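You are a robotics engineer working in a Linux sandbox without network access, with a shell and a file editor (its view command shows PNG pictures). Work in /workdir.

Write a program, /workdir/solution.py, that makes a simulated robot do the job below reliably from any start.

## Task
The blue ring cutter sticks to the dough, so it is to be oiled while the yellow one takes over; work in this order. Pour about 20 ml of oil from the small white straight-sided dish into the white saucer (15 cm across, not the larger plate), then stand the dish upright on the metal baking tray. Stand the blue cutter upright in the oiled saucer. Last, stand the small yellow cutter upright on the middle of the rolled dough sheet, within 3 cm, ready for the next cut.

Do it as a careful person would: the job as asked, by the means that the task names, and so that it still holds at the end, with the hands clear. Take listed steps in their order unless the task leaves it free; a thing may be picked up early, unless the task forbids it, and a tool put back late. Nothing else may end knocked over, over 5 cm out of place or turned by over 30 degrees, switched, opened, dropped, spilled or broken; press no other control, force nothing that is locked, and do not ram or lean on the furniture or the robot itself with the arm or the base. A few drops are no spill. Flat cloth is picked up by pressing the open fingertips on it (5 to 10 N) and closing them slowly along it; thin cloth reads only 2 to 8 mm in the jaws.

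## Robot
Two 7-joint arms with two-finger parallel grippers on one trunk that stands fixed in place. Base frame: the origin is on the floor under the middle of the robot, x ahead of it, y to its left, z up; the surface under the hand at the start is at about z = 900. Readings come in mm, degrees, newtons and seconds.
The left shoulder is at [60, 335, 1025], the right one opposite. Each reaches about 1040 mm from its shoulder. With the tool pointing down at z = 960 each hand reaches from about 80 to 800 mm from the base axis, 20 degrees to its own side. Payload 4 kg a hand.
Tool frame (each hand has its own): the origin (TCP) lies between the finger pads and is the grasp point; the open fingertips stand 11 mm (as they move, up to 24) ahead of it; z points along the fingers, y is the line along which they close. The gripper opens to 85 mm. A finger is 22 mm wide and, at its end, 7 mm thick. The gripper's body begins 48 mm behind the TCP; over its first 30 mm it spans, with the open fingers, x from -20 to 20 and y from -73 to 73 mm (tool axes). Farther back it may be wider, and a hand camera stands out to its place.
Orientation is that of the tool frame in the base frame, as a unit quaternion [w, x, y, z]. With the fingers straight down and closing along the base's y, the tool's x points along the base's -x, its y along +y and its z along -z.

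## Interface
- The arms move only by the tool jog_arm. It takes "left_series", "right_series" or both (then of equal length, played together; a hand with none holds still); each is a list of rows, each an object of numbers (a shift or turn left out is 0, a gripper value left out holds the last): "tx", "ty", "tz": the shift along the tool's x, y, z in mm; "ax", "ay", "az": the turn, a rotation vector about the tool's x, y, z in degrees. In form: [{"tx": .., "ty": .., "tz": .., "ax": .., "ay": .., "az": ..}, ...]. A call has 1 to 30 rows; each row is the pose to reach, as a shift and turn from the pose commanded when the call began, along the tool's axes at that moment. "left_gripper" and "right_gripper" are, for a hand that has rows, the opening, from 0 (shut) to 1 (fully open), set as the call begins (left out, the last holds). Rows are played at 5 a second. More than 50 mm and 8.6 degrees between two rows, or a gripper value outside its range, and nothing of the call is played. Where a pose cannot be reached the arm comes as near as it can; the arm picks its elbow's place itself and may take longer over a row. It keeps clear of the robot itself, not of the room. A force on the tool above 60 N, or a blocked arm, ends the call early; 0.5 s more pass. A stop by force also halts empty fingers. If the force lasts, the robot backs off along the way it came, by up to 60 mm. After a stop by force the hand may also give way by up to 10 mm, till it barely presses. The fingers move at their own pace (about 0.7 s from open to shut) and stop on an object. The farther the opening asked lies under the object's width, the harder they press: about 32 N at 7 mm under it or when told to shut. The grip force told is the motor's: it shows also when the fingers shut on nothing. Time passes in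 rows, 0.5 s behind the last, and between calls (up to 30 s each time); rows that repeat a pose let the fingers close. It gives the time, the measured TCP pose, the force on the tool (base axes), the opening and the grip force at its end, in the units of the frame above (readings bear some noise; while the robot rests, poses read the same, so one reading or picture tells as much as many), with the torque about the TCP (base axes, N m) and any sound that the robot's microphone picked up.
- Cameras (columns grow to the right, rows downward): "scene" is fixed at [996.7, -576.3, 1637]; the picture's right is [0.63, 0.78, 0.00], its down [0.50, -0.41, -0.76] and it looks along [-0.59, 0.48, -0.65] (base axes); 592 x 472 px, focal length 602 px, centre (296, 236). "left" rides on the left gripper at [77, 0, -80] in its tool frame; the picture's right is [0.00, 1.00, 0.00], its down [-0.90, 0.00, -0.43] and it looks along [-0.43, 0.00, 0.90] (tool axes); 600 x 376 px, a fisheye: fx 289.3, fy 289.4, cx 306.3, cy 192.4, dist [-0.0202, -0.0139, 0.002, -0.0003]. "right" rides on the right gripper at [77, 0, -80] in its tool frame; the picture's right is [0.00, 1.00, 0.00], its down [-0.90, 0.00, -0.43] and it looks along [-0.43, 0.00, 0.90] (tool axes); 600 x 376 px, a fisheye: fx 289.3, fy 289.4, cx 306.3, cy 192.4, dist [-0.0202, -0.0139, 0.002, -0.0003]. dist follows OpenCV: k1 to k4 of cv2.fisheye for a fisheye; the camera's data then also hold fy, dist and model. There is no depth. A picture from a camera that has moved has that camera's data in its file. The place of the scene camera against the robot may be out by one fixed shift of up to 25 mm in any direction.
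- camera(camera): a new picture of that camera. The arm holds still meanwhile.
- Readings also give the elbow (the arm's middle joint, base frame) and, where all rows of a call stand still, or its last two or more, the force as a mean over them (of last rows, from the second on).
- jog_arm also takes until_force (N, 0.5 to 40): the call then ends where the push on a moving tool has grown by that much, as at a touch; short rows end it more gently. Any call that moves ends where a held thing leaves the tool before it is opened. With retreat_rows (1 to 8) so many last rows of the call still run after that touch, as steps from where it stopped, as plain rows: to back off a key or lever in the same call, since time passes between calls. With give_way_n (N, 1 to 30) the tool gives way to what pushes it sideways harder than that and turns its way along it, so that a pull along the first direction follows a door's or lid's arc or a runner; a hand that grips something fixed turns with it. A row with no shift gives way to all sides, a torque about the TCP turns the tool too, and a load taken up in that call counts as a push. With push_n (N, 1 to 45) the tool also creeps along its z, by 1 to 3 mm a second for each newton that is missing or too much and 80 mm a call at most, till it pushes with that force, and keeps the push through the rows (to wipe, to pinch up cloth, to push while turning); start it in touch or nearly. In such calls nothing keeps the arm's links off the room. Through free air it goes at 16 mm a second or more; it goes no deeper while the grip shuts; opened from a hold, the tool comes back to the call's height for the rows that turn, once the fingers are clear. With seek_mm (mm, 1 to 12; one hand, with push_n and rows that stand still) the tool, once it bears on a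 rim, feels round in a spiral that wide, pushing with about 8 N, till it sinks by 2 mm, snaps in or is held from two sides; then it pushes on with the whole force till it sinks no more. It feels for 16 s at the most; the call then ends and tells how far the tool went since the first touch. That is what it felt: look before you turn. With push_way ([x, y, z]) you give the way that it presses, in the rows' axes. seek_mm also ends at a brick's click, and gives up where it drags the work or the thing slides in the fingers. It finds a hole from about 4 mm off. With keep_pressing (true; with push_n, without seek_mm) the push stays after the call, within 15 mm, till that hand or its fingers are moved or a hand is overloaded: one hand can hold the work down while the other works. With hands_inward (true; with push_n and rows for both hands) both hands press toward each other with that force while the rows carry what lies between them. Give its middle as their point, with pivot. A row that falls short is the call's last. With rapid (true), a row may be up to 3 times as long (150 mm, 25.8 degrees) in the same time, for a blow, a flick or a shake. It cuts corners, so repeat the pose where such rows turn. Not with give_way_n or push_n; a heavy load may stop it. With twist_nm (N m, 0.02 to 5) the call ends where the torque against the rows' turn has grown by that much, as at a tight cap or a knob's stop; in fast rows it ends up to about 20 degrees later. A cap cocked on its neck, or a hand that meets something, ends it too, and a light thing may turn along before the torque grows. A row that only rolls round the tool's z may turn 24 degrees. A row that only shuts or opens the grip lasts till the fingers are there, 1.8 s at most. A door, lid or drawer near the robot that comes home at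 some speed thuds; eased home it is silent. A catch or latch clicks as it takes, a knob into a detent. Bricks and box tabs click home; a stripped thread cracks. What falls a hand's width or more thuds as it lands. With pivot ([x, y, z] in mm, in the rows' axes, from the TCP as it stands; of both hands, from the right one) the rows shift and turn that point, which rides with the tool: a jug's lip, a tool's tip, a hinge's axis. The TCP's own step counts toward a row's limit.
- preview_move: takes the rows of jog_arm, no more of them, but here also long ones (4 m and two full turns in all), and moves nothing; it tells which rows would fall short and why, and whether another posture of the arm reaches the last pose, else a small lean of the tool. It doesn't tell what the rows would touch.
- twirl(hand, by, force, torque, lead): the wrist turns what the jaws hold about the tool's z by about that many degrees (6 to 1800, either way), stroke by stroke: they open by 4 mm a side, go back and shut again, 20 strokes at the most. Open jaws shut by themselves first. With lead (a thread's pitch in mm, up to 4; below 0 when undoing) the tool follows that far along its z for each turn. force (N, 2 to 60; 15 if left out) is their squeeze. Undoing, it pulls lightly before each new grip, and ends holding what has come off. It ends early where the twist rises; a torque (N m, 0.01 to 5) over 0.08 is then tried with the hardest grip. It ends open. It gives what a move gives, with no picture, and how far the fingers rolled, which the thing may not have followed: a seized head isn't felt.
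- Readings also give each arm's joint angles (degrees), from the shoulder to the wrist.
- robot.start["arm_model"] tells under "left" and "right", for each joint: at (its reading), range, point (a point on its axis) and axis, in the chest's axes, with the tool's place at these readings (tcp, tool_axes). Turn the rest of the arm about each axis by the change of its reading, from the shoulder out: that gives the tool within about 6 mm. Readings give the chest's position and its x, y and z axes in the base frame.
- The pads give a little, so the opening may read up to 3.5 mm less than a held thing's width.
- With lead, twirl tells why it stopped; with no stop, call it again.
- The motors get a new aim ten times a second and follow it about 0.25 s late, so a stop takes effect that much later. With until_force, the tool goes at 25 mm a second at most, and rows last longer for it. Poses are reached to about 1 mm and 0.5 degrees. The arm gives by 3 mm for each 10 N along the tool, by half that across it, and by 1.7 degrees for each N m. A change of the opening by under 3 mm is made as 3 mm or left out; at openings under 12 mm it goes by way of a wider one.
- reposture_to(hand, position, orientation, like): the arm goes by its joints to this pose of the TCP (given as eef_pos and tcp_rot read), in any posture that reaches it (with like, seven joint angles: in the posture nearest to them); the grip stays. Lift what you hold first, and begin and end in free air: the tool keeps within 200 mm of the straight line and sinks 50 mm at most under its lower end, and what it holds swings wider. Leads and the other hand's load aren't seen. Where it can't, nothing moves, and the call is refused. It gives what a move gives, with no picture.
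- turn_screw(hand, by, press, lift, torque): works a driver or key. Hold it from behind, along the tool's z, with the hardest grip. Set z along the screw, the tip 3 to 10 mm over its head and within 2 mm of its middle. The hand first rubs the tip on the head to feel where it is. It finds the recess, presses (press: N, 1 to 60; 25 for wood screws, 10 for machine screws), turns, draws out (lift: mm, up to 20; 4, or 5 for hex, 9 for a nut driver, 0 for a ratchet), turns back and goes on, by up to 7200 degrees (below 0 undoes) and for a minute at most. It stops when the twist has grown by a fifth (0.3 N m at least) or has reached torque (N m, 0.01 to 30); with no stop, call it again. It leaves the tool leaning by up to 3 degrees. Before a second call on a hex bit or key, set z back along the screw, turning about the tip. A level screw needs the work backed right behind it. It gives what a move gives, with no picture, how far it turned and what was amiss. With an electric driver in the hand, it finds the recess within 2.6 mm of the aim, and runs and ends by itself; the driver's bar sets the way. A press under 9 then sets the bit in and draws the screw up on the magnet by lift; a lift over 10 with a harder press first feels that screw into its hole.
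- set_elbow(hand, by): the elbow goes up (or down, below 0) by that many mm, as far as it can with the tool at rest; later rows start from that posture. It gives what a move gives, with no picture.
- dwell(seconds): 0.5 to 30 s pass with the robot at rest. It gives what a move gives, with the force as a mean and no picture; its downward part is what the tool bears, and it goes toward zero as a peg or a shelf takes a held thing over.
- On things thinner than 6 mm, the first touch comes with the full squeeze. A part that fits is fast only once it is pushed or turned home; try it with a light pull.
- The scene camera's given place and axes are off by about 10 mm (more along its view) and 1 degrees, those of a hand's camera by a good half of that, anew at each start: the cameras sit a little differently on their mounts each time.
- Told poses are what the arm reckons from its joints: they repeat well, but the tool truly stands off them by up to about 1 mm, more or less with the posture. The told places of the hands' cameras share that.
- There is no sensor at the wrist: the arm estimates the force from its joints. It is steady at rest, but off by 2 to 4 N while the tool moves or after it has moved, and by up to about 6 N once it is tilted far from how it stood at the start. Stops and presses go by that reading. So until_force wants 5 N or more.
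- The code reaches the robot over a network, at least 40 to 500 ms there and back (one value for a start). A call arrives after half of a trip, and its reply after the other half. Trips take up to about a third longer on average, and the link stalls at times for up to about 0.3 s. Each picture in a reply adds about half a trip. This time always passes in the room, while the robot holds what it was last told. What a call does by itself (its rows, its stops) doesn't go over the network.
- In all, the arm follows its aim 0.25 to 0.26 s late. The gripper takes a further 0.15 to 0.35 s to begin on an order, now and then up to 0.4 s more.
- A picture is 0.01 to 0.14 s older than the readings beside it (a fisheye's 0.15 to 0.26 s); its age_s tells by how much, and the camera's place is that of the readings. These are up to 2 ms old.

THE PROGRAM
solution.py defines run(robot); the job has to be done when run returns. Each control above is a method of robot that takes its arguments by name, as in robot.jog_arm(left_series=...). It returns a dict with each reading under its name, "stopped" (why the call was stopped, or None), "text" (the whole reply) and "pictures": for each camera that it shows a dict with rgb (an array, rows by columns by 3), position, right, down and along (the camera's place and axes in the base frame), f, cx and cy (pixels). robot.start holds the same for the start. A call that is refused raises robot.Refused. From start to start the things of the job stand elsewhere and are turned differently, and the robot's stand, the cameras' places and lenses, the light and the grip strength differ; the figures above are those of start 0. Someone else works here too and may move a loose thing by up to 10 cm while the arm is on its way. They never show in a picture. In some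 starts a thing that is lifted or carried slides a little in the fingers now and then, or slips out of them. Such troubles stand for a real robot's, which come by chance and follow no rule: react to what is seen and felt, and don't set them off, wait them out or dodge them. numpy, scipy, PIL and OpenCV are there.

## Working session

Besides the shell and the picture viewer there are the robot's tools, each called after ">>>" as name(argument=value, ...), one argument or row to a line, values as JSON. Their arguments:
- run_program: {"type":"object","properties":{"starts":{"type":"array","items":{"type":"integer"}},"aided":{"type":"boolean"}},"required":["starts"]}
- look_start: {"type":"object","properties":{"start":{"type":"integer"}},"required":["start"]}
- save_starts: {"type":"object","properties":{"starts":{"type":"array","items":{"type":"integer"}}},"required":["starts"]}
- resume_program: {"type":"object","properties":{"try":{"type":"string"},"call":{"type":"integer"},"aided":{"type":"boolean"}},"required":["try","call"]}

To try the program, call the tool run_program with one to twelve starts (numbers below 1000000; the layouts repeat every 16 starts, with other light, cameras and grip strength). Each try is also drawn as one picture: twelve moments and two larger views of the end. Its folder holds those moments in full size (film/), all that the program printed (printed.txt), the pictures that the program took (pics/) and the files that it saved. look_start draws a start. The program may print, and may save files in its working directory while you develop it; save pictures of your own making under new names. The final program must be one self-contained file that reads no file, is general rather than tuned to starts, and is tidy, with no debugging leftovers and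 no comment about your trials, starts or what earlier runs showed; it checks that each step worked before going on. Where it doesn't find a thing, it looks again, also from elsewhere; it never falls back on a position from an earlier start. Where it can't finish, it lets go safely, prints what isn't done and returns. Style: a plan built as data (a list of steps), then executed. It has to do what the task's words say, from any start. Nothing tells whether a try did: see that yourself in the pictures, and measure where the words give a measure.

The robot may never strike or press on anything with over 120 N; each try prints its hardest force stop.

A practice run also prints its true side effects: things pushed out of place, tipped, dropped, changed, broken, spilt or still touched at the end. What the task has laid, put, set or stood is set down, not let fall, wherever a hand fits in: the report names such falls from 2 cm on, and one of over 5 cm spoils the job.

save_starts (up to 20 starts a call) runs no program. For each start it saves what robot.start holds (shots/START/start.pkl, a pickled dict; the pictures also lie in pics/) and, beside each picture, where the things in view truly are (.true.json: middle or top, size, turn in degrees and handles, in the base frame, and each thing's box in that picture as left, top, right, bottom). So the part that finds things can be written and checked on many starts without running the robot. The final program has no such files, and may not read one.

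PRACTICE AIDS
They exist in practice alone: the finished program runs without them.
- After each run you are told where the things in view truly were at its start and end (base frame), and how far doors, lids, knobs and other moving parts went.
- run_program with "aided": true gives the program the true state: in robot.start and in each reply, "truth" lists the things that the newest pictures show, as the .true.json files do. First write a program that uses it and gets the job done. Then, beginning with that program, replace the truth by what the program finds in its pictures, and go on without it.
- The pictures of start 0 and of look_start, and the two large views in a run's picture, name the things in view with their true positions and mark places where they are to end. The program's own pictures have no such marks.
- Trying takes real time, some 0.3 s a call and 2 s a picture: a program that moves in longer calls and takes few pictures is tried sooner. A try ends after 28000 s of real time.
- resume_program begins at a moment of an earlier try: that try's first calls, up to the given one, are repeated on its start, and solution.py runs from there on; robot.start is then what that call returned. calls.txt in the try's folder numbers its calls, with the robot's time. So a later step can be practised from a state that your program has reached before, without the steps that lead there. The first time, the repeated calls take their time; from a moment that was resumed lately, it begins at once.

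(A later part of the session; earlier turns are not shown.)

View /tmp/m0.png

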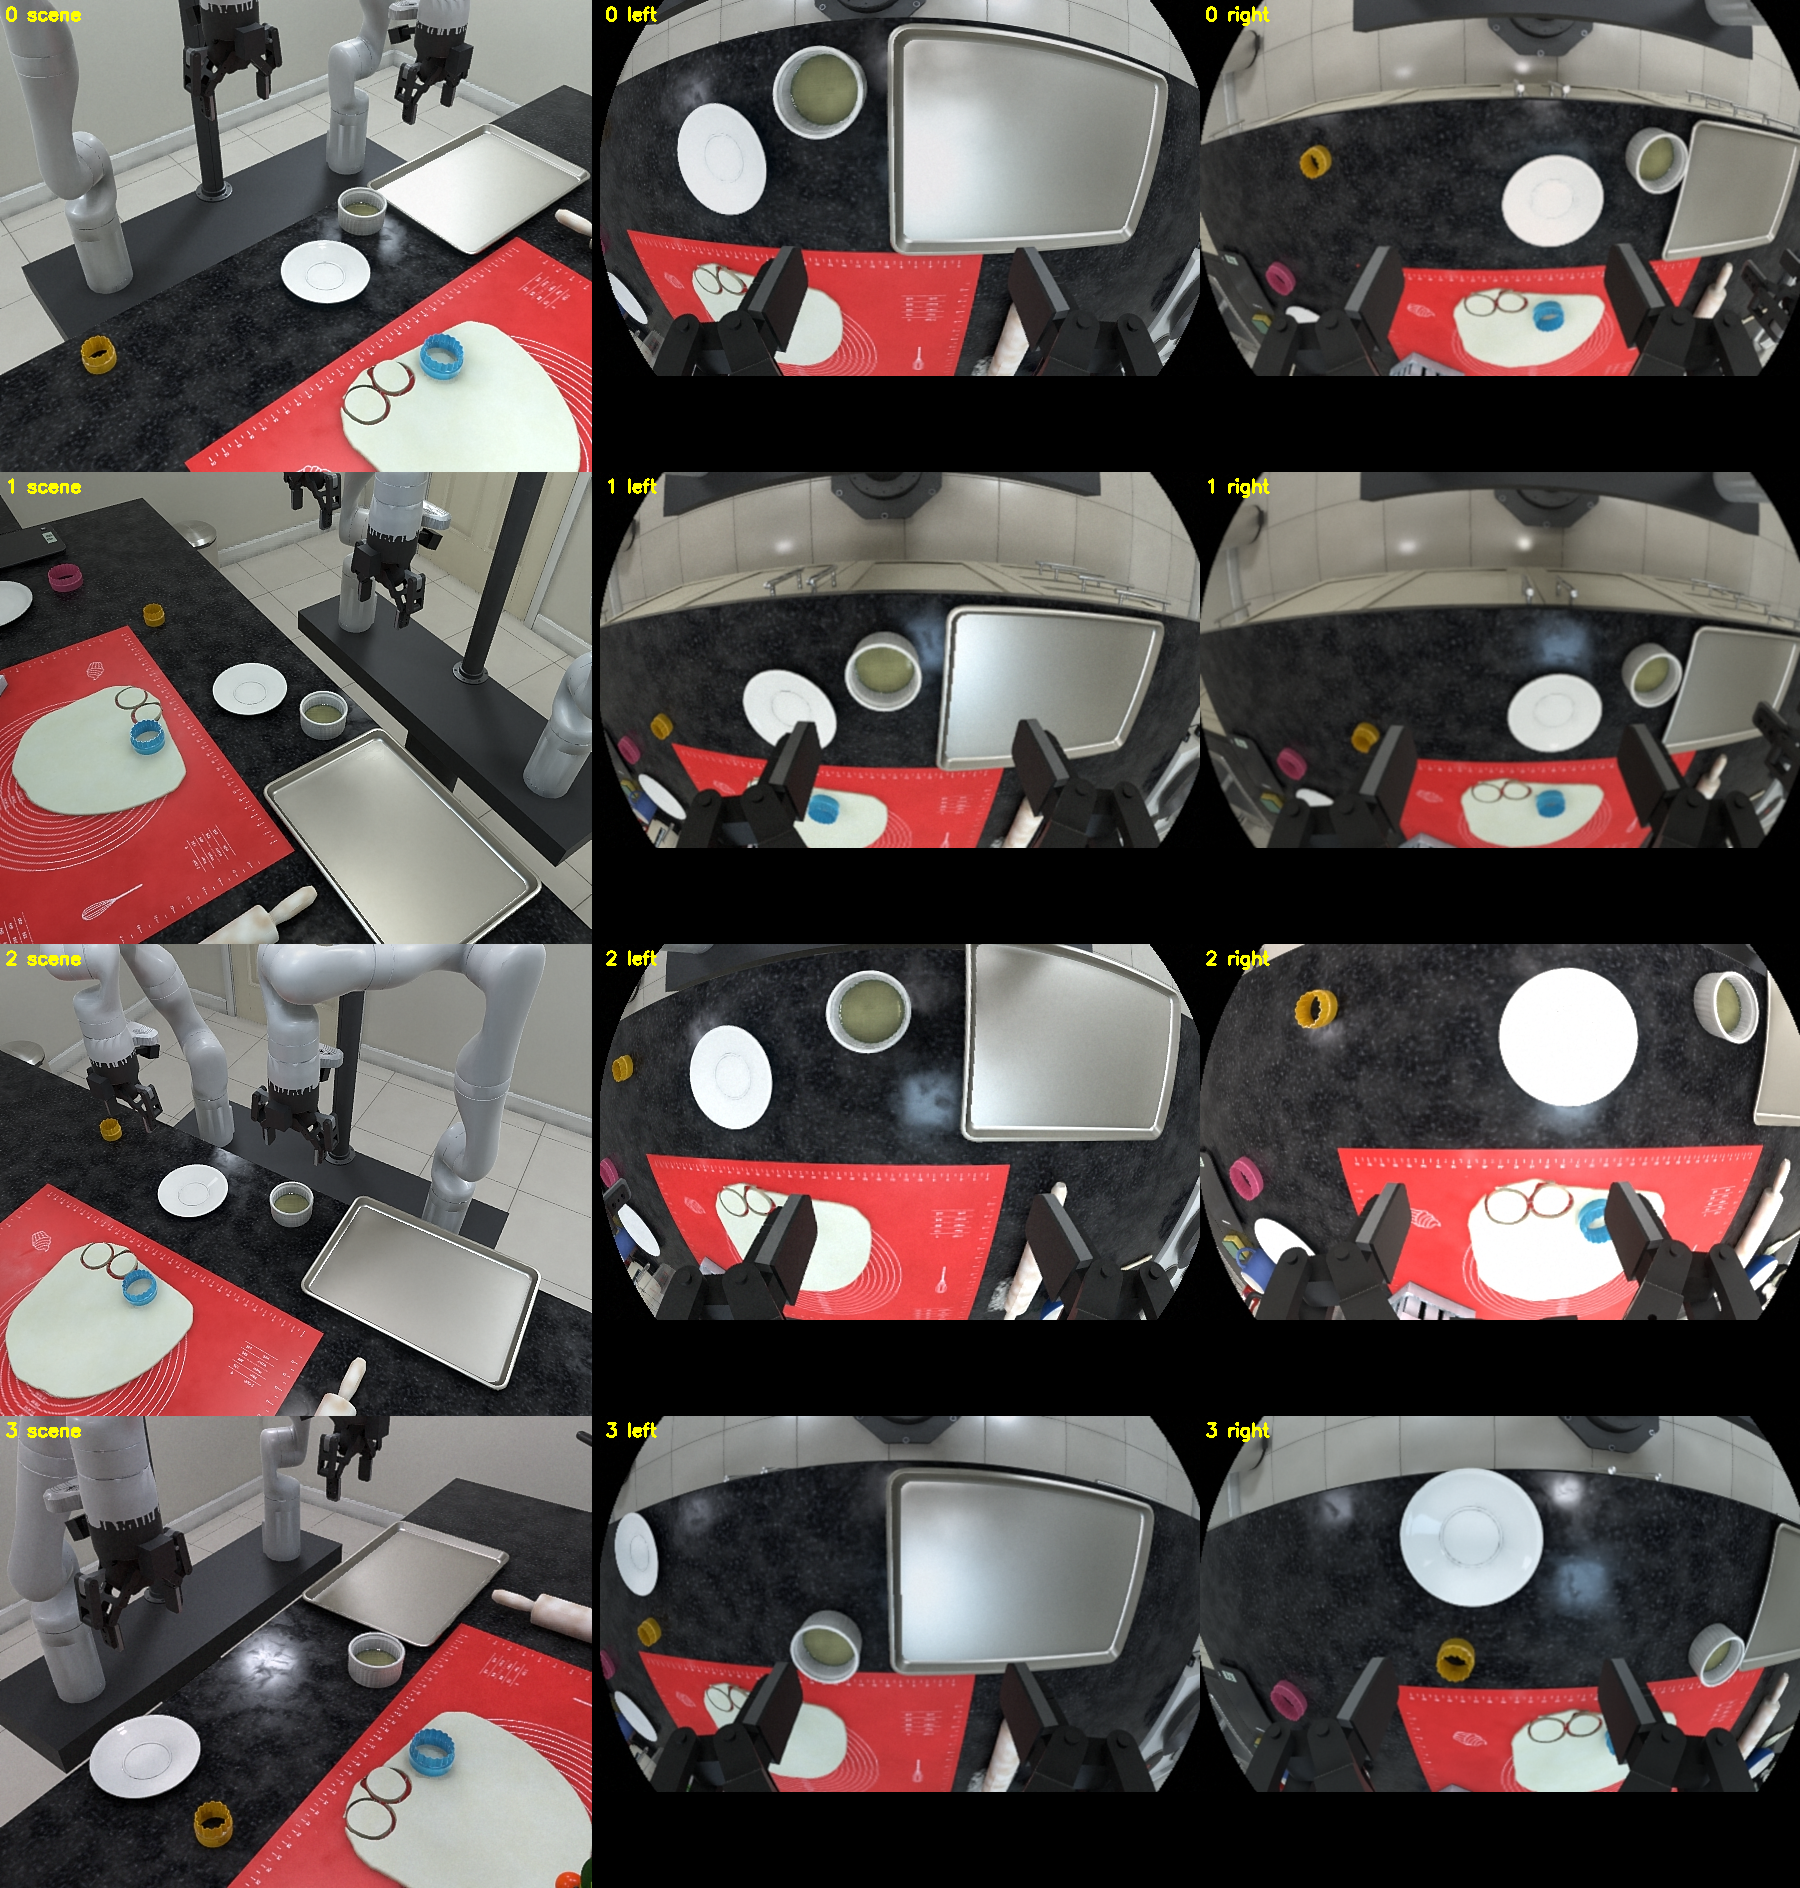

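View /tmp/m1.png

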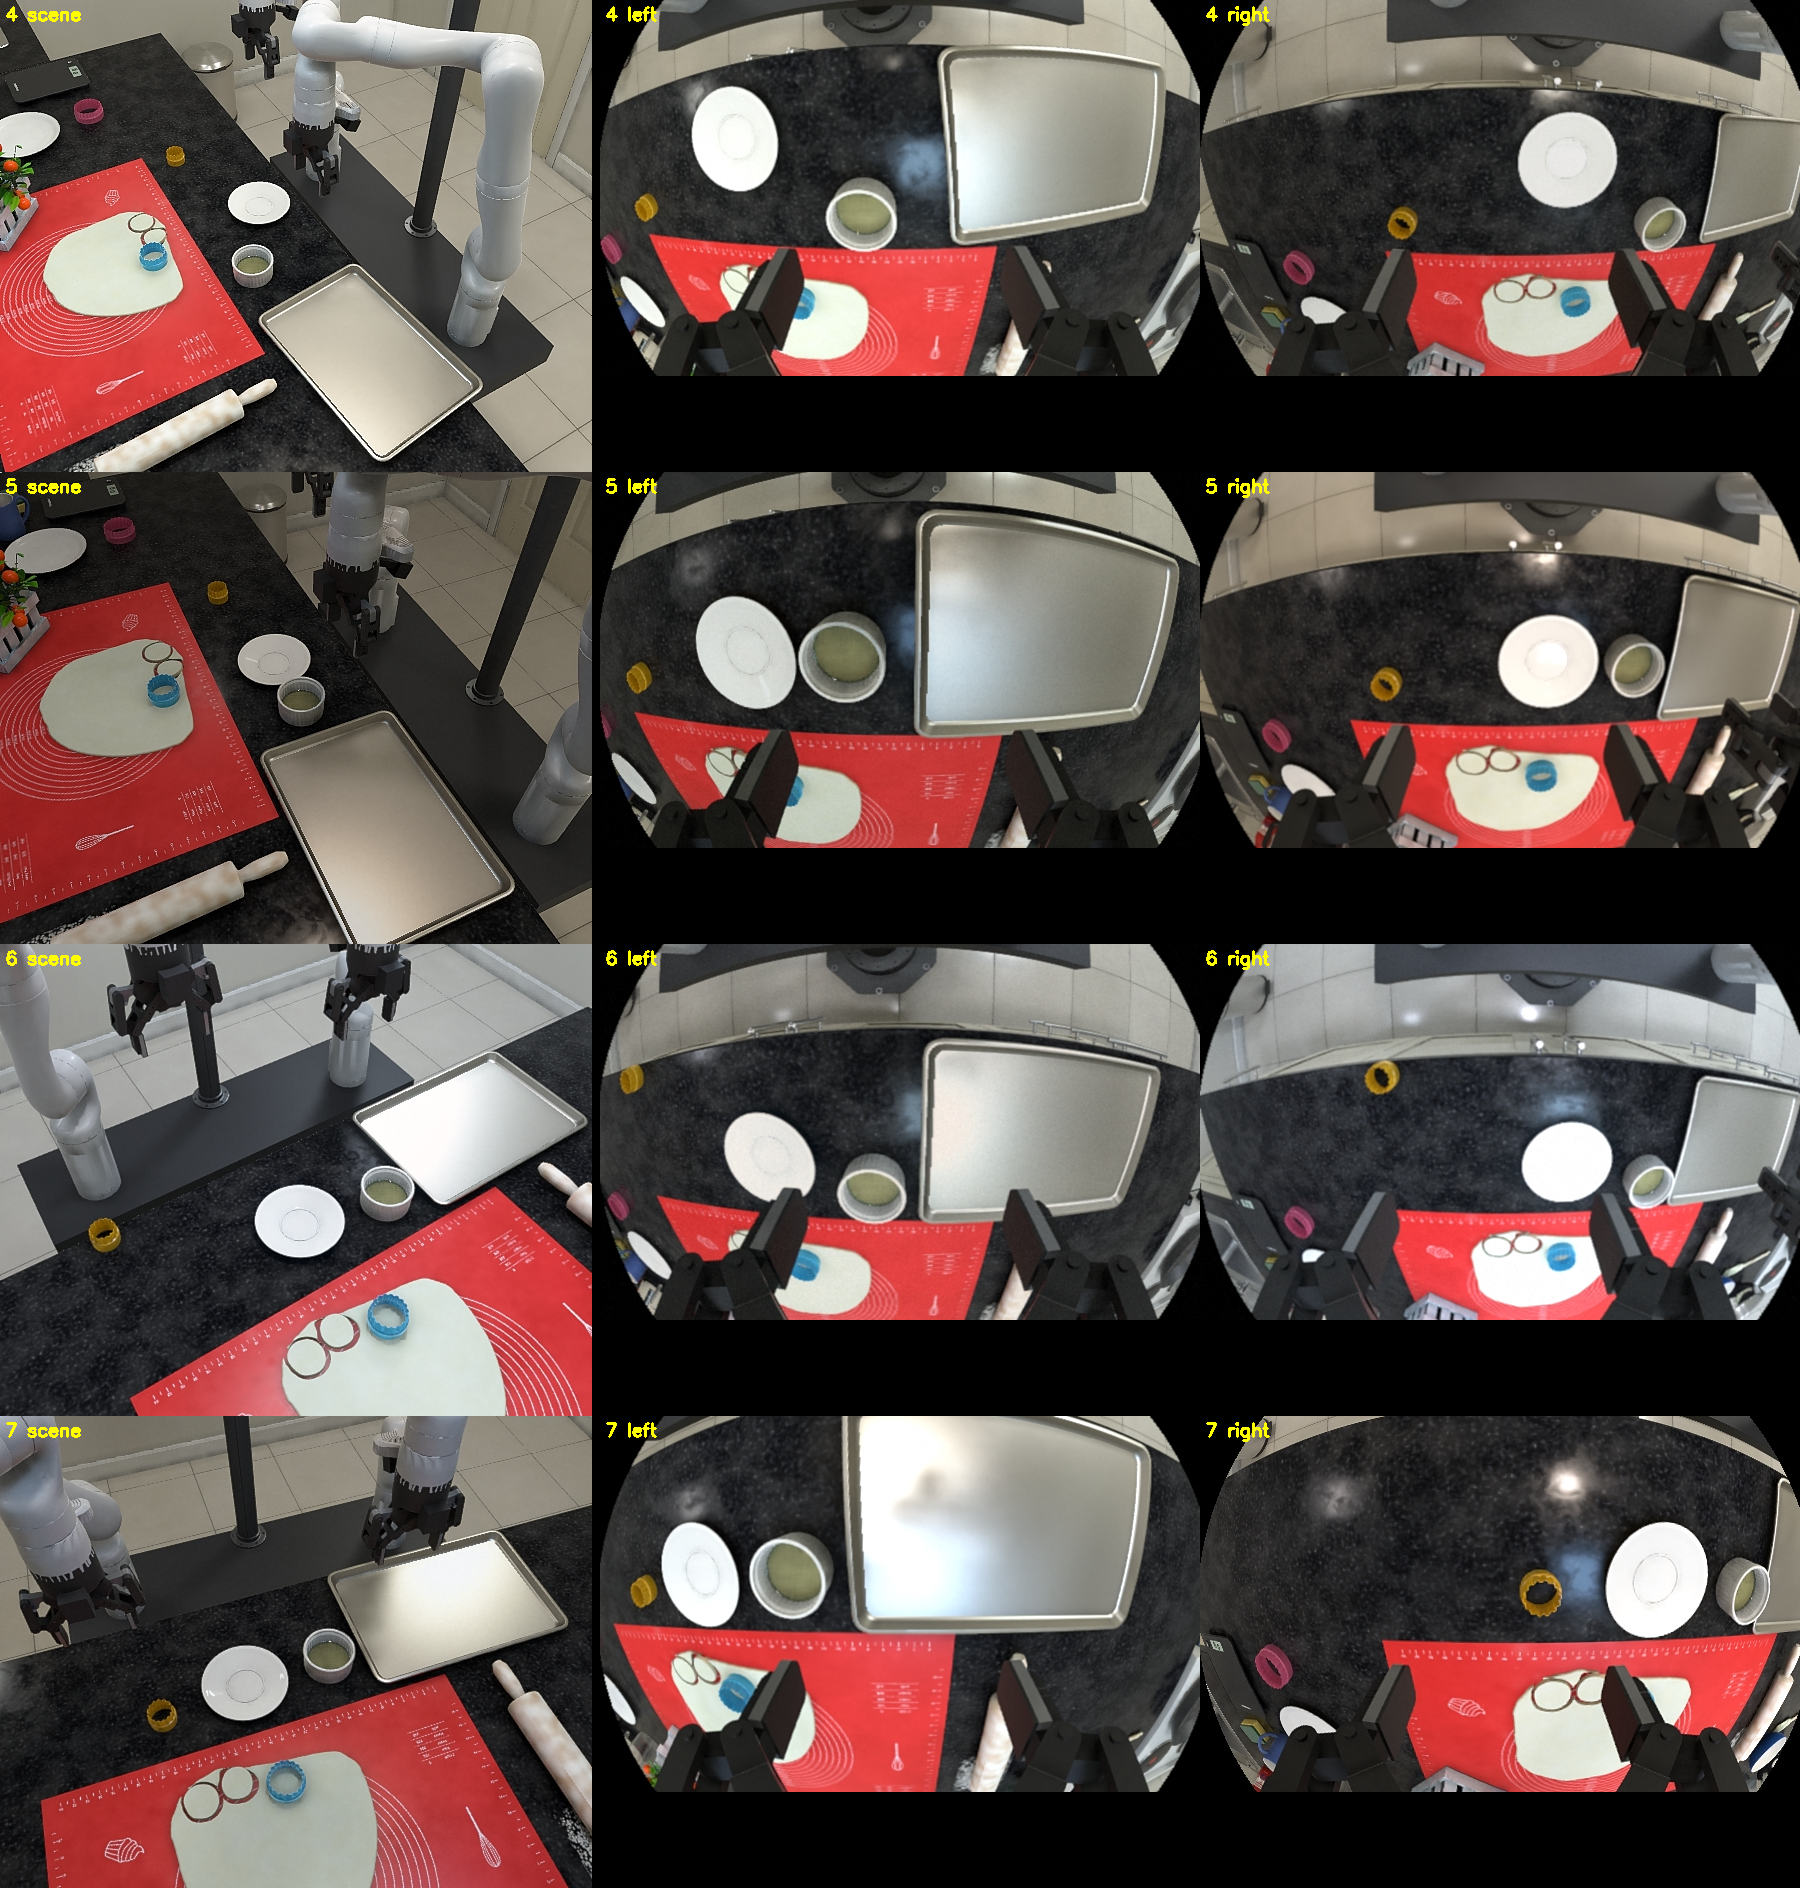

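View /tmp/m2.png

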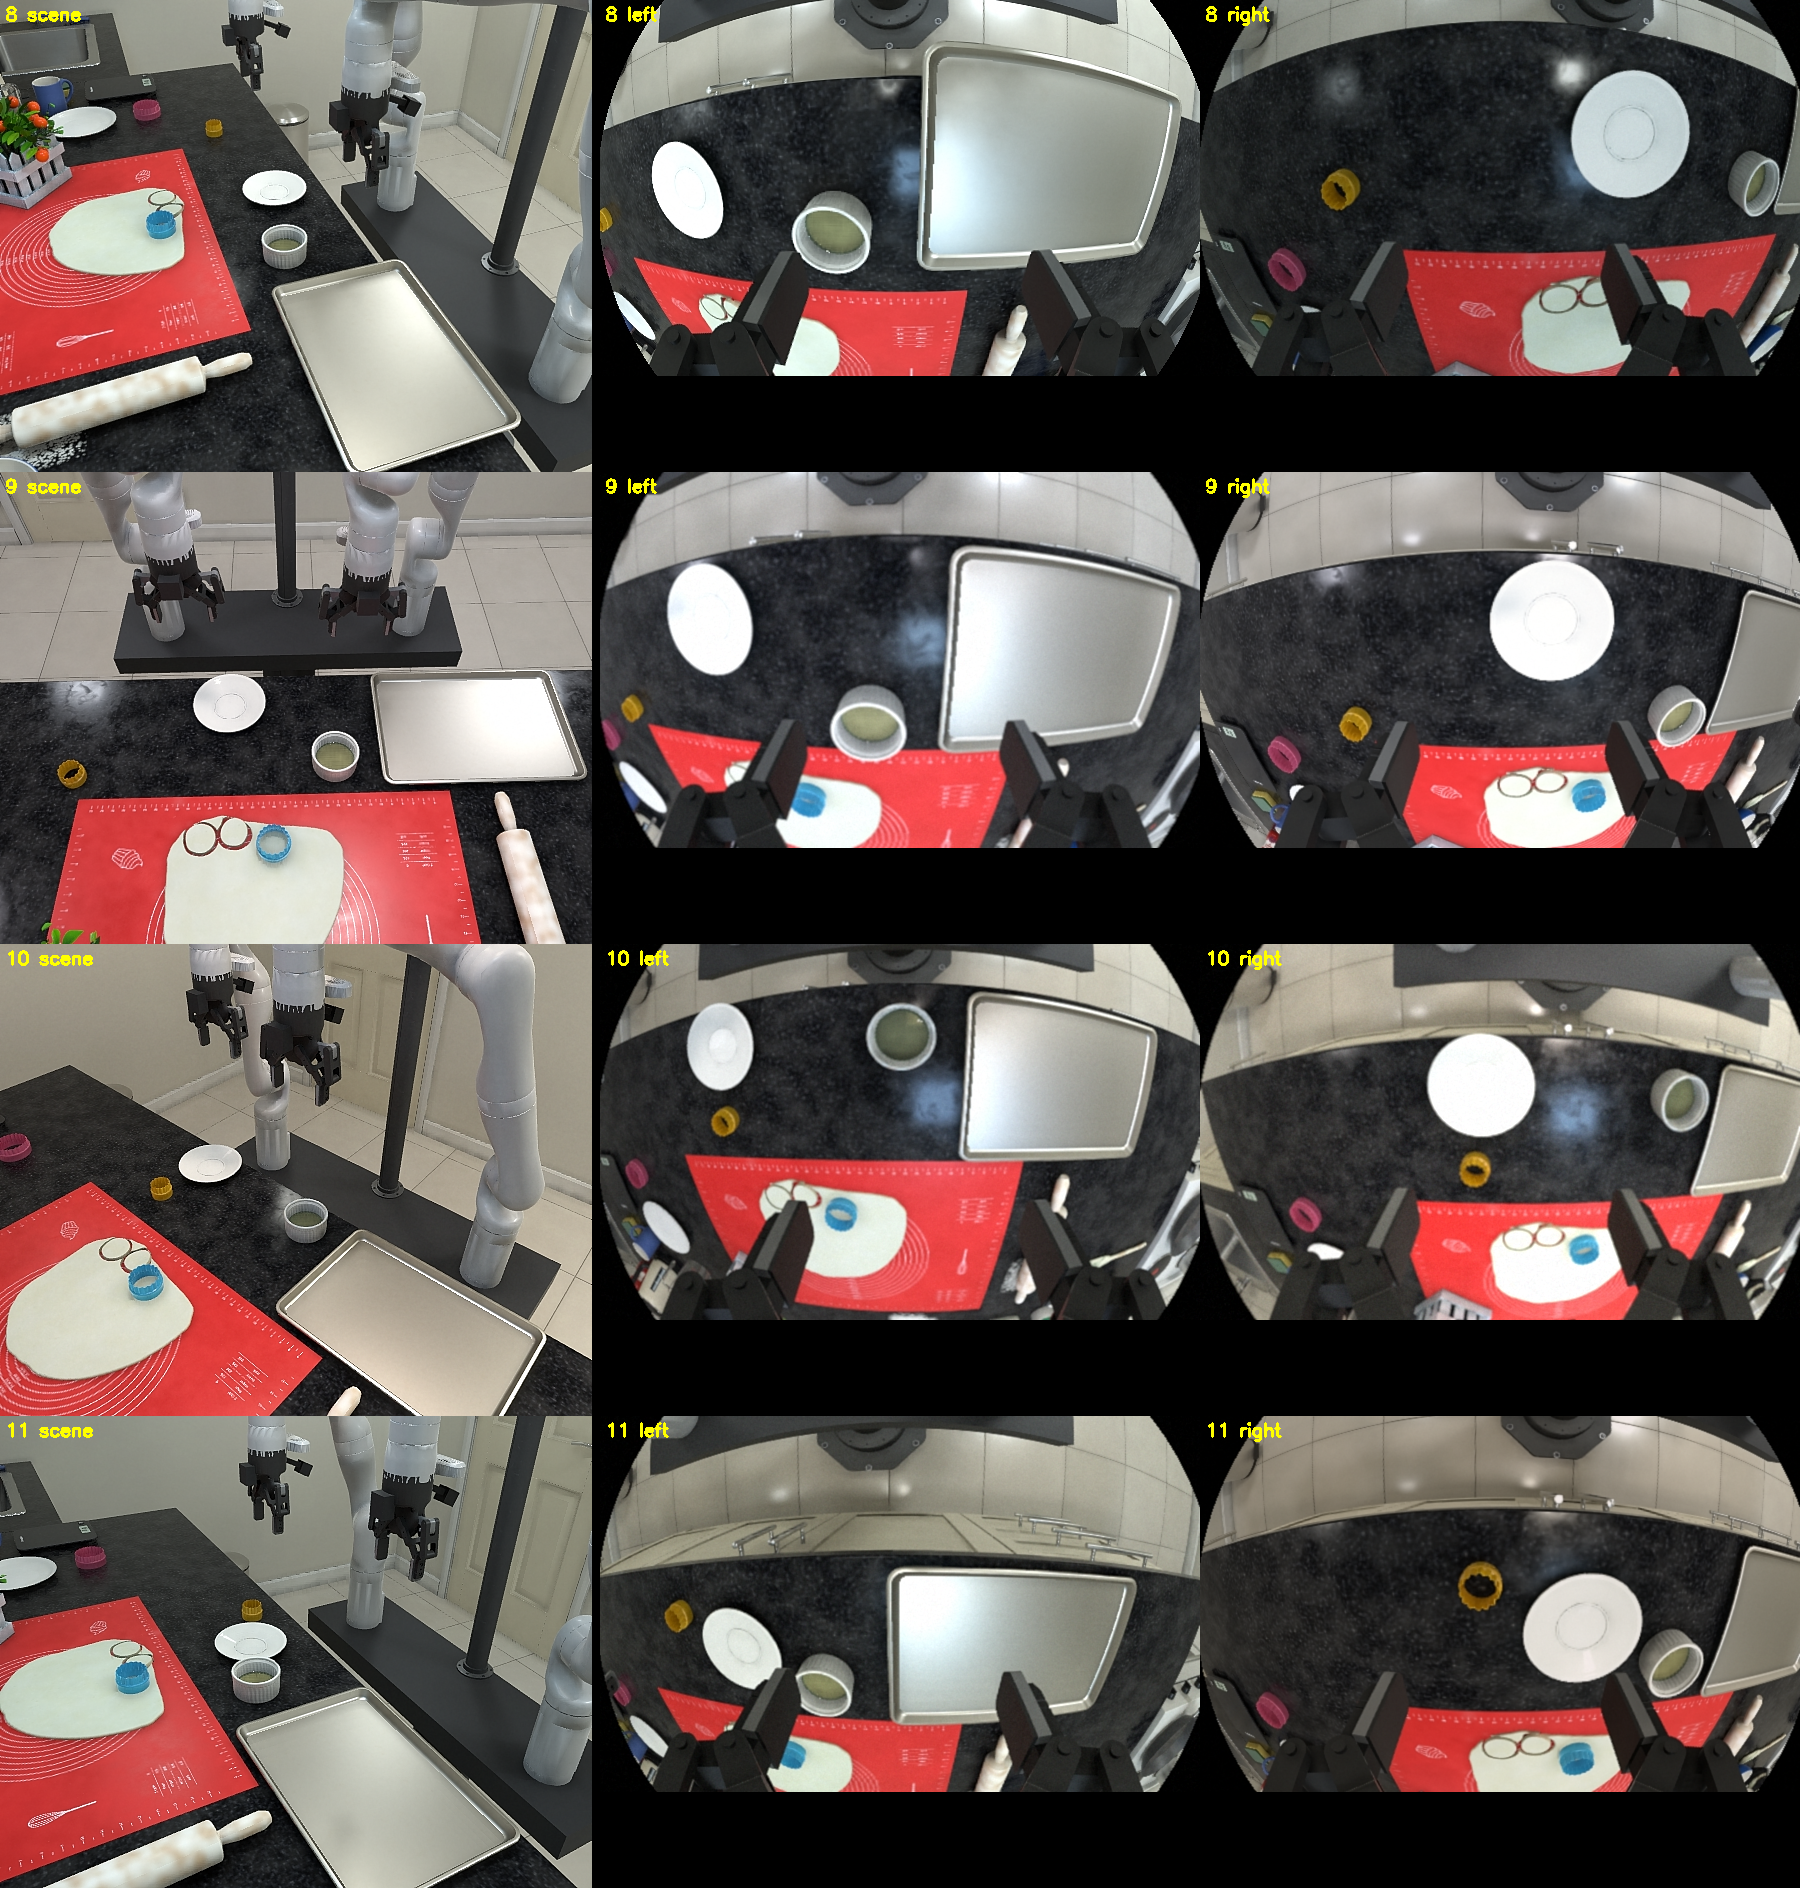

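View /tmp/m3.png

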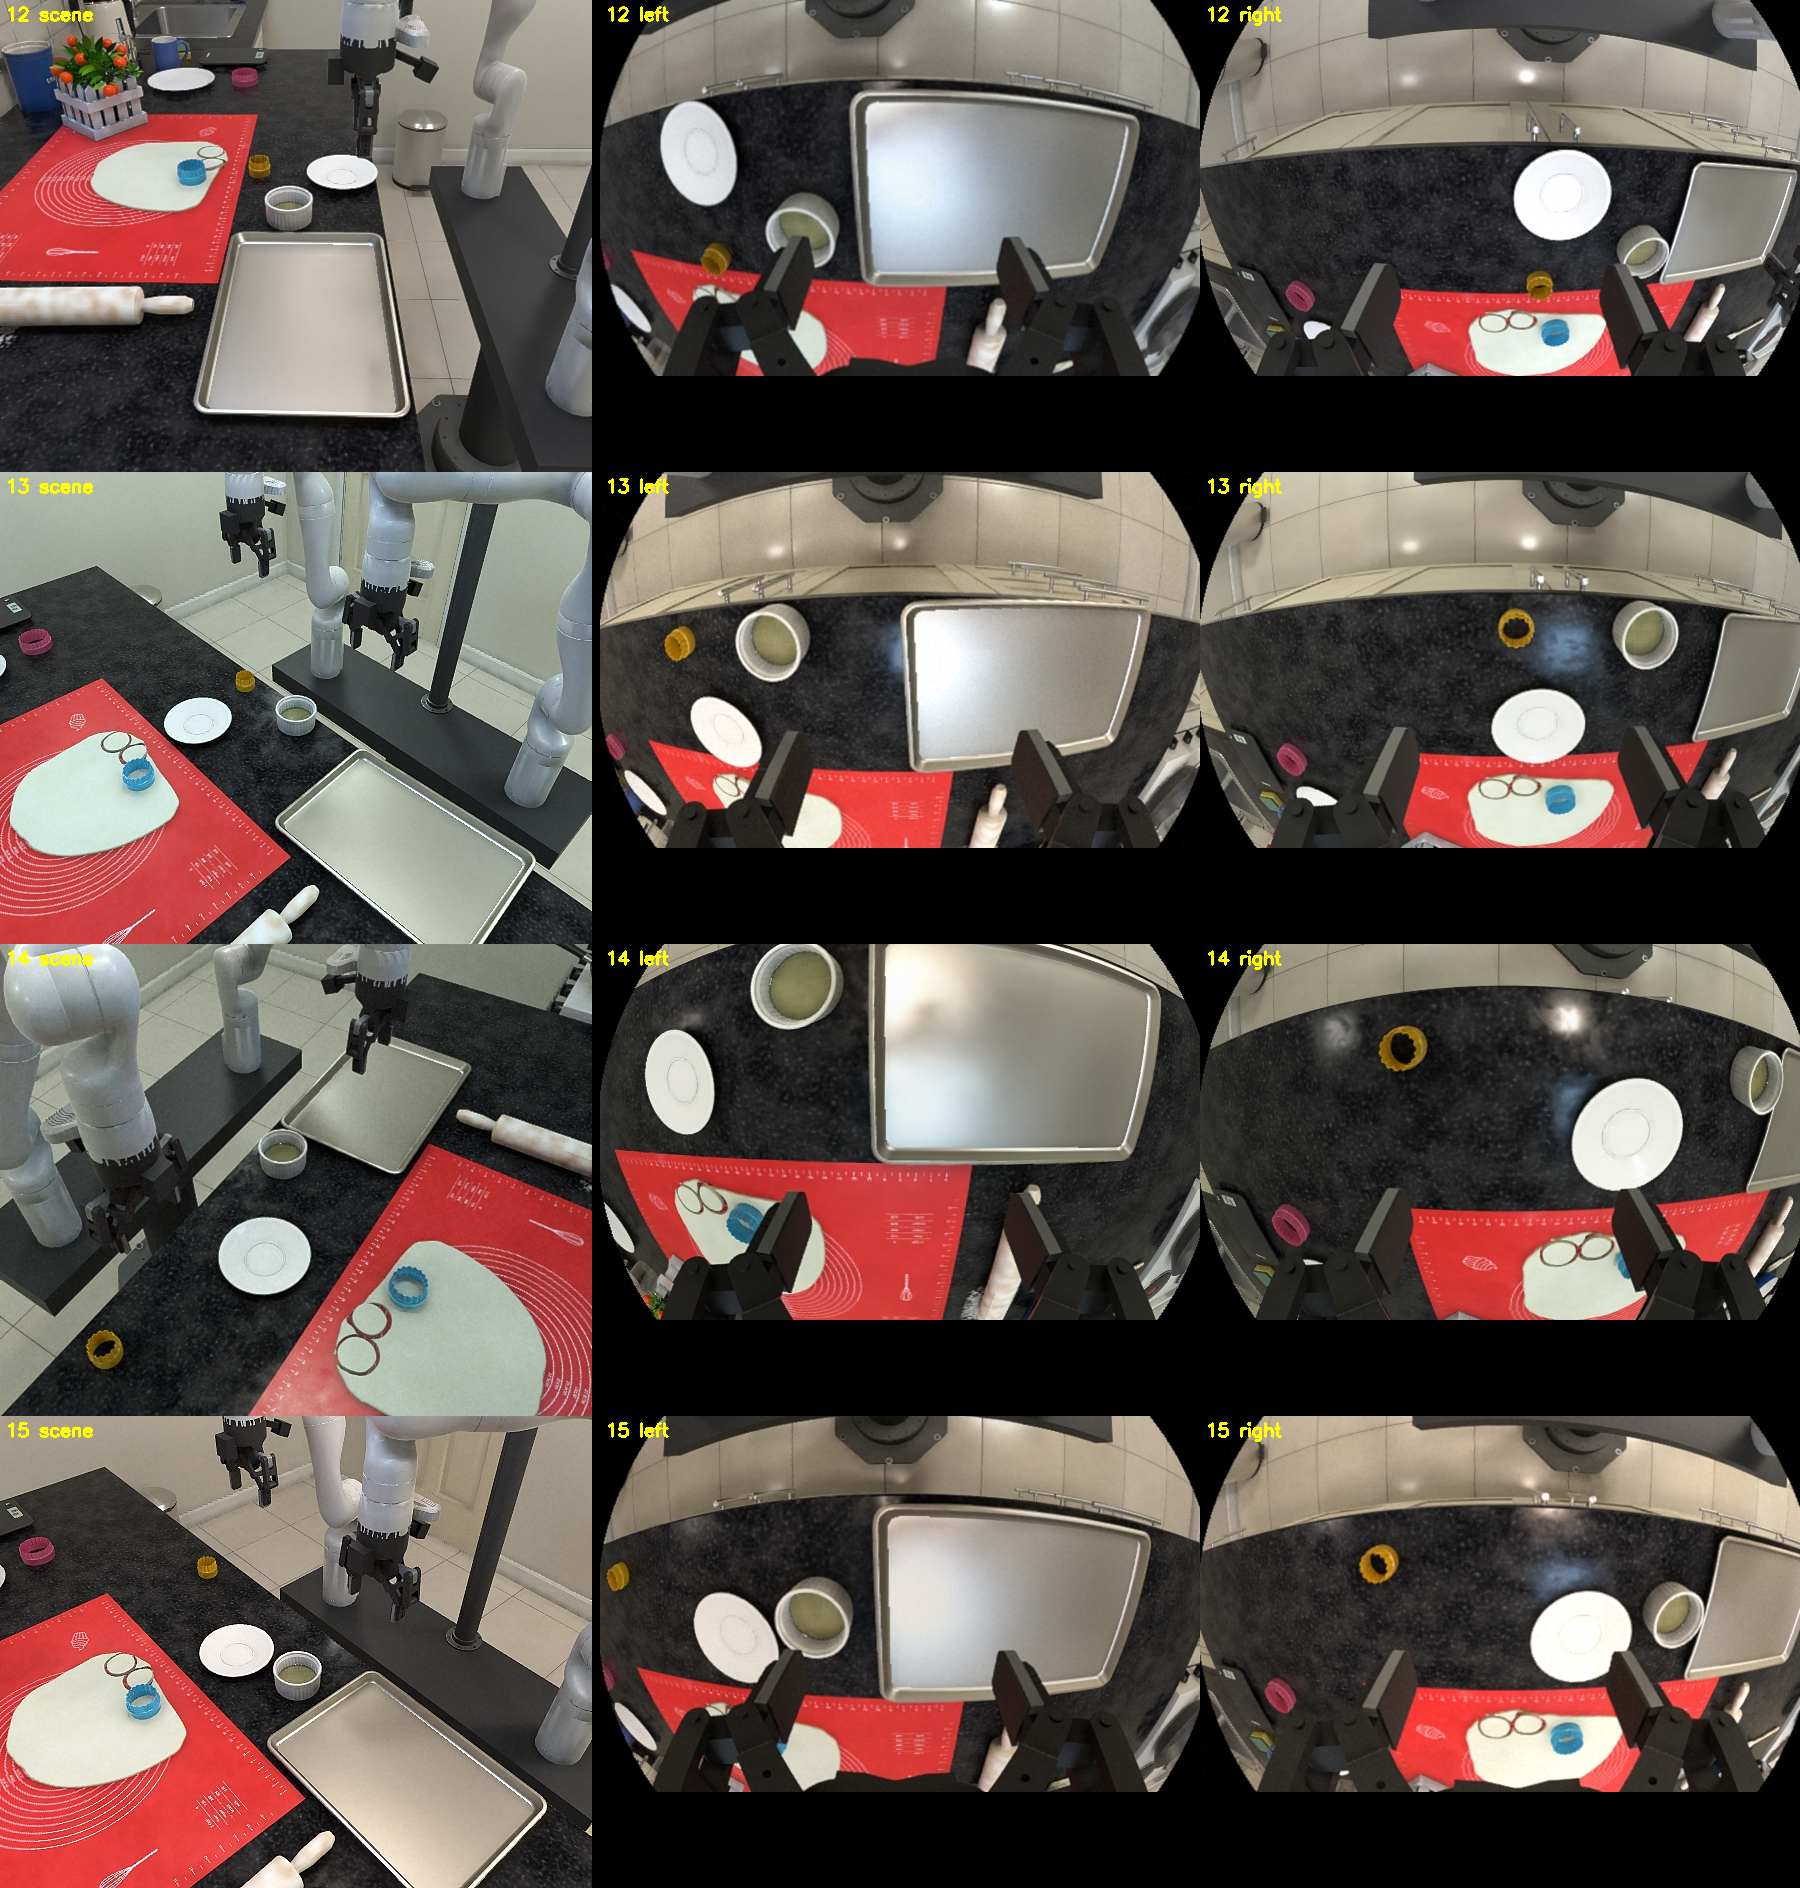

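```bash
mkdir -p /workdir/dev && cd /workdir && cat > dev/base.py <<'E'
import numpy as np, cv2, pickle, time
from scipy.spatial.transform import Rotation as Rot
def quat_R(q): return Rot.from_quat([q[1],q[2],q[3],q[0]]).as_matrix()
def rv(v): return Rot.from_rotvec(np.radians(np.asarray(v,float))).as_matrix()
DOWN=np.diag([-1.,1,-1])
def tool(yaw,lean=0.):
    # yaw: heading of the tool's +x (camera side); lean: fingers swing toward the camera side
    return rv([0,0,yaw])@np.diag([1.,-1,-1])@rv([0,lean,0])
class Bot:
    def __init__(s,robot): s.r=robot; s.last=robot.start; s.n=0; s.log=[]
    def pose(s,h): return np.array(s.last[h+'_eef_pos'],float),quat_R(s.last[h+'_tcp_rot'])
    def keep(s,rep,tag=''):
        if 'left_eef_pos' in rep: s.last=rep
        s.log.append((tag,rep)); return rep
    def path(s,h,poses,grip=None,**kw):
        rep=None
        for i in range(0,len(poses),20):
            p0,R0=s.pose(h); rows=[]
            for p,R in poses[i:i+20]:
                t=R0.T@(p-p0); a=np.degrees(Rot.from_matrix(R0.T@R).as_rotvec())
                rows.append(dict(zip(('tx','ty','tz','ax','ay','az'),map(float,[*t,*a]))))
            a={h+'_series':rows,**kw}
            if grip is not None: a[h+'_gripper']=grip
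            rep=s.keep(s.r.jog_arm(**a),'jog')
            if rep['stopped']: print('STOP',rep['stopped']); break
        return rep
    def go(s,h,p=None,R=None,step=35,turn=7,grip=None,hold=1,**kw):
        p0,R0=s.pose(h); p=p0 if p is None else np.array(p,float); R=R0 if R is None else R
        w=Rot.from_matrix(R0.T@R).as_rotvec()
        n=int(max(1,np.ceil(np.linalg.norm(p-p0)/step),np.ceil(np.degrees(np.linalg.norm(w))/turn)))
        ps=[(p0+(p-p0)*k/n,R0@Rot.from_rotvec(w*k/n).as_matrix()) for k in range(1,n+1)]+[(p,R)]*hold
        rep=s.path(h,ps,grip,**kw)
        p1,R1=s.pose(h)
        print(h,'go',np.round(p,1),'err',np.round(p1-p,1),round(np.degrees(Rot.from_matrix(R.T@R1).magnitude()),2),'q',rep[h+'_joint angles'],'F',rep[h+'_ft_force'],'open',rep[h+'_opening'],rep[h+'_grasp_force'],'t',rep['clock'])
        return rep
    def cam(s,c,tag=''): return s.keep(s.r.camera(camera=c),tag)['pictures'][c]
    def save(s): pickle.dump(s.log,open('log.pkl','wb'))
def truth(rep):
    t=rep['truth']; t=t['things'] if isinstance(t,dict) else t
    return {x['name']:x for x in t}
E
cat > dev/e1.py <<'E'
def run(robot):
    b=Bot(robot)
    print(robot.start['truth'])
    T=truth(robot.start)
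    d=np.array(T['oil dish']['centre']); sa=np.array(T['saucer']['centre'])
    r=b.go('right',[400,-400,1150])
    print(r['text']); print(list(r.keys()), list(r['pictures'].keys()))
    print(robot.preview_move(right_series=[dict(tx=-500,tz=200)]))
    print(robot.preview_move(right_series=[dict(tx=-100,tz=100),dict(tx=-100,tz=100,az=90)]))
    print(robot.preview_move(right_series=[dict(tx=-100,tz=100),dict(tx=-100,tz=100,az=-90)]))
    b.go('left',[d[0]+77,d[1],1030]); p=b.cam('left','dishtop')
    print(b.log[-1][1].keys(), b.log[-1][1]['text'])
    b.go('left',[d[0]+20,d[1],975]); b.cam('left','dishnear')
    b.go('left',[d[0]-30,d[1],975]); b.cam('left','dishnear2')
    b.go('left',[d[0],d[1]+150,1100])
    b.go('right',[sa[0]+30,sa[1],1020]); b.cam('right','saucertop')
    b.go('right',[sa[0]-60,sa[1],960]); b.cam('right','saucerlow')
    b.cam('scene')
    b.save()
E
cat dev/base.py dev/e1.py > solution.py
```

```text
(no output)
```

>>> run_program(
  starts=[0],
  aided=true,
)

```text
start 0: the program ran to its end; ended at 17 s after 16 calls; force stops 0; side effects: none; picture: runs/002_start0/film.png
truly, at the start (base frame, mm): oil dish middle [386.0, 60.0, 923.0], turned -172.0 degrees; saucer middle [459.0, -92.0, 910.0], turned 2.0 degrees; baking tray middle [455.0, 320.0, 909.0], turned -90.0 degrees; round dough cutter middle [702.0, -82.0, 925.0], turned -83.0 degrees; small dough cutter middle [382.0, -464.0, 917.0], turned -57.0 degrees; dough sheet middle [789.0, -116.0, 904.0]; dough scrap middle [652.0, -195.0, 904.0]; dough round middle [674.0, -154.0, 906.0]
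truly, at the end (base frame, mm): oil dish middle [386.0, 60.0, 923.0], turned -172.0 degrees; saucer middle [459.0, -92.0, 910.0], turned 2.0 degrees; baking tray middle [455.0, 320.0, 909.0], turned -90.0 degrees; round dough cutter middle [702.0, -82.0, 925.0], turned -83.0 degrees; small dough cutter middle [382.0, -464.0, 917.0], turned -57.0 degrees; dough sheet middle [789.0, -116.0, 904.0]; dough scrap middle [652.0, -195.0, 904.0]; dough round middle [674.0, -154.0, 906.0]; dough round middle [684.0, -214.0, 905.0]
t 6, 7 at its end (1 is at the shoulder); short by 1.0 mm and 46.0 degrees; another posture of the arm reaches the last pose)', 'truth': [{'name': 'oil dish', 'centre': [386.0, 60.0, 923.0], 'size': [90.0, 88.0, 46.0], 'yaw': -172.0, 'tilt': 0, 'foot_top_z': [900.0, 946.0]}, {'name': 'saucer', 'centre': [459.0, -92.0, 910.0], 'size': [150.0, 148.0, 20.0], 'yaw': 2.0, 'tilt': 0, 'foot_top_z': [900.0, 920.0]}, {'name': 'baking tray', 'centre': [455.0, 320.0, 909.0], 'size': [390.0, 270.0, 18.0], 'yaw': -90.0, 'tilt': 0, 'foot_top_z': [900.0, 918.0]}, {'name': 'round dough cutter', 'centre': [702.0, -82.0, 925.0], 'size': [61.0, 61.0, 34.0], 'yaw': -83.0, 'tilt': 0, 'foot_top_z': [908.0, 942.0]}, {'name': 'small dough cutter', 'centre': [382.0, -464.0, 917.0], 'size': [47.0, 47.0, 34.0], 'yaw': -57.0, 'tilt': 0, 'foot_top_z': [900.0, 934.0]}, {'name': 'dough sheet', 'centre': [789.0, -116.0, 904.0], 'corners': [[894.0, -230.0, 908.0], [882.0, -17.0, 908.0], [676.0, 16.0, 908.0], [667.0, -244.0, 908.0]], 'top_z': 908.0}, {'name': 'dough scrap', 'centre': [652.0, -195.0, 904.0], 'corners': [[656.0, -229.0, 907.0], [668.0, -184.0, 901.0], [641.0, -170.0, 901.0], [655.0, -229.0, 907.0]], 'top_z': 907.0}, {'name': 'dough round', 'centre': [684.0, -214.0, 905.0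], 'corners': [[705.0, -231.0, 901.0], [706.0, -196.0, 901.0], [665.0, -194.0, 901.0], [664.0, -234.0, 901.0]], 'top_z': 909.0}, {'name': 'dough round', 'centre': [674.0, -154.0, 906.0], 'corners': [[695.0, -138.0, 909.0], [660.0, -132.0, 907.0], [653.0, -169.0, 910.0], [688.0, -175.0, 909.0]], 'top_z': 915.0}], 'pictures': {}}
left go [ 463.   60. 1030.] err [-0.3 -0.1 -0.3] 0.11 q [15.2, 28.2, -30.6, 76.4, 14.3, 79.3, 134.5] F [0.6, -0.1, 0.4] open 85.2 0.1 t 7.2
dict_keys(['stopped', 'text', 'taken', 'truth', 'pictures']) taken
left go [406.  60. 975.] err [-0.1  0.1  0.1] 0.0 q [16.0, 24.8, -31.7, 92.5, 14.0, 66.7, 129.1] F [1.2, -0.4, -0.9] open 85.2 0.0 t 9.0
left go [356.  60. 975.] err [0.  0.2 0.1] 0.0 q [17.2, 20.1, -33.5, 99.6, 12.2, 64.0, 125.5] F [0.4, 0.2, -0.4] open 85.2 0.0 t 10.3
left go [ 386.  210. 1100.] err [-0.4  0.7  0. ] 0.11 q [-5.8, 6.2, -28.9, 90.9, 3.0, 83.7, 156.7] F [0.9, 1.3, -1.5] open 85.2 0.2 t 12.4
right go [ 489.  -92. 1020.] err [-0.7  0.9  0.3] 0.16 q [-5.0, 41.2, -67.6, 76.0, 37.6, 86.4, 121.0] F [-1.3, 0.7, 0.5] open 85.2 0.0 t 15.4
right go [399. -92. 960.] err [-0.1 -0.4 -0.1] 0.16 q [-8.3, 36.3, -69.4, 98.3, 35.9, 71.2, 110.1] F [0.2, 0.0, -0.8] open 85.2 0.1 t 17.1
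```

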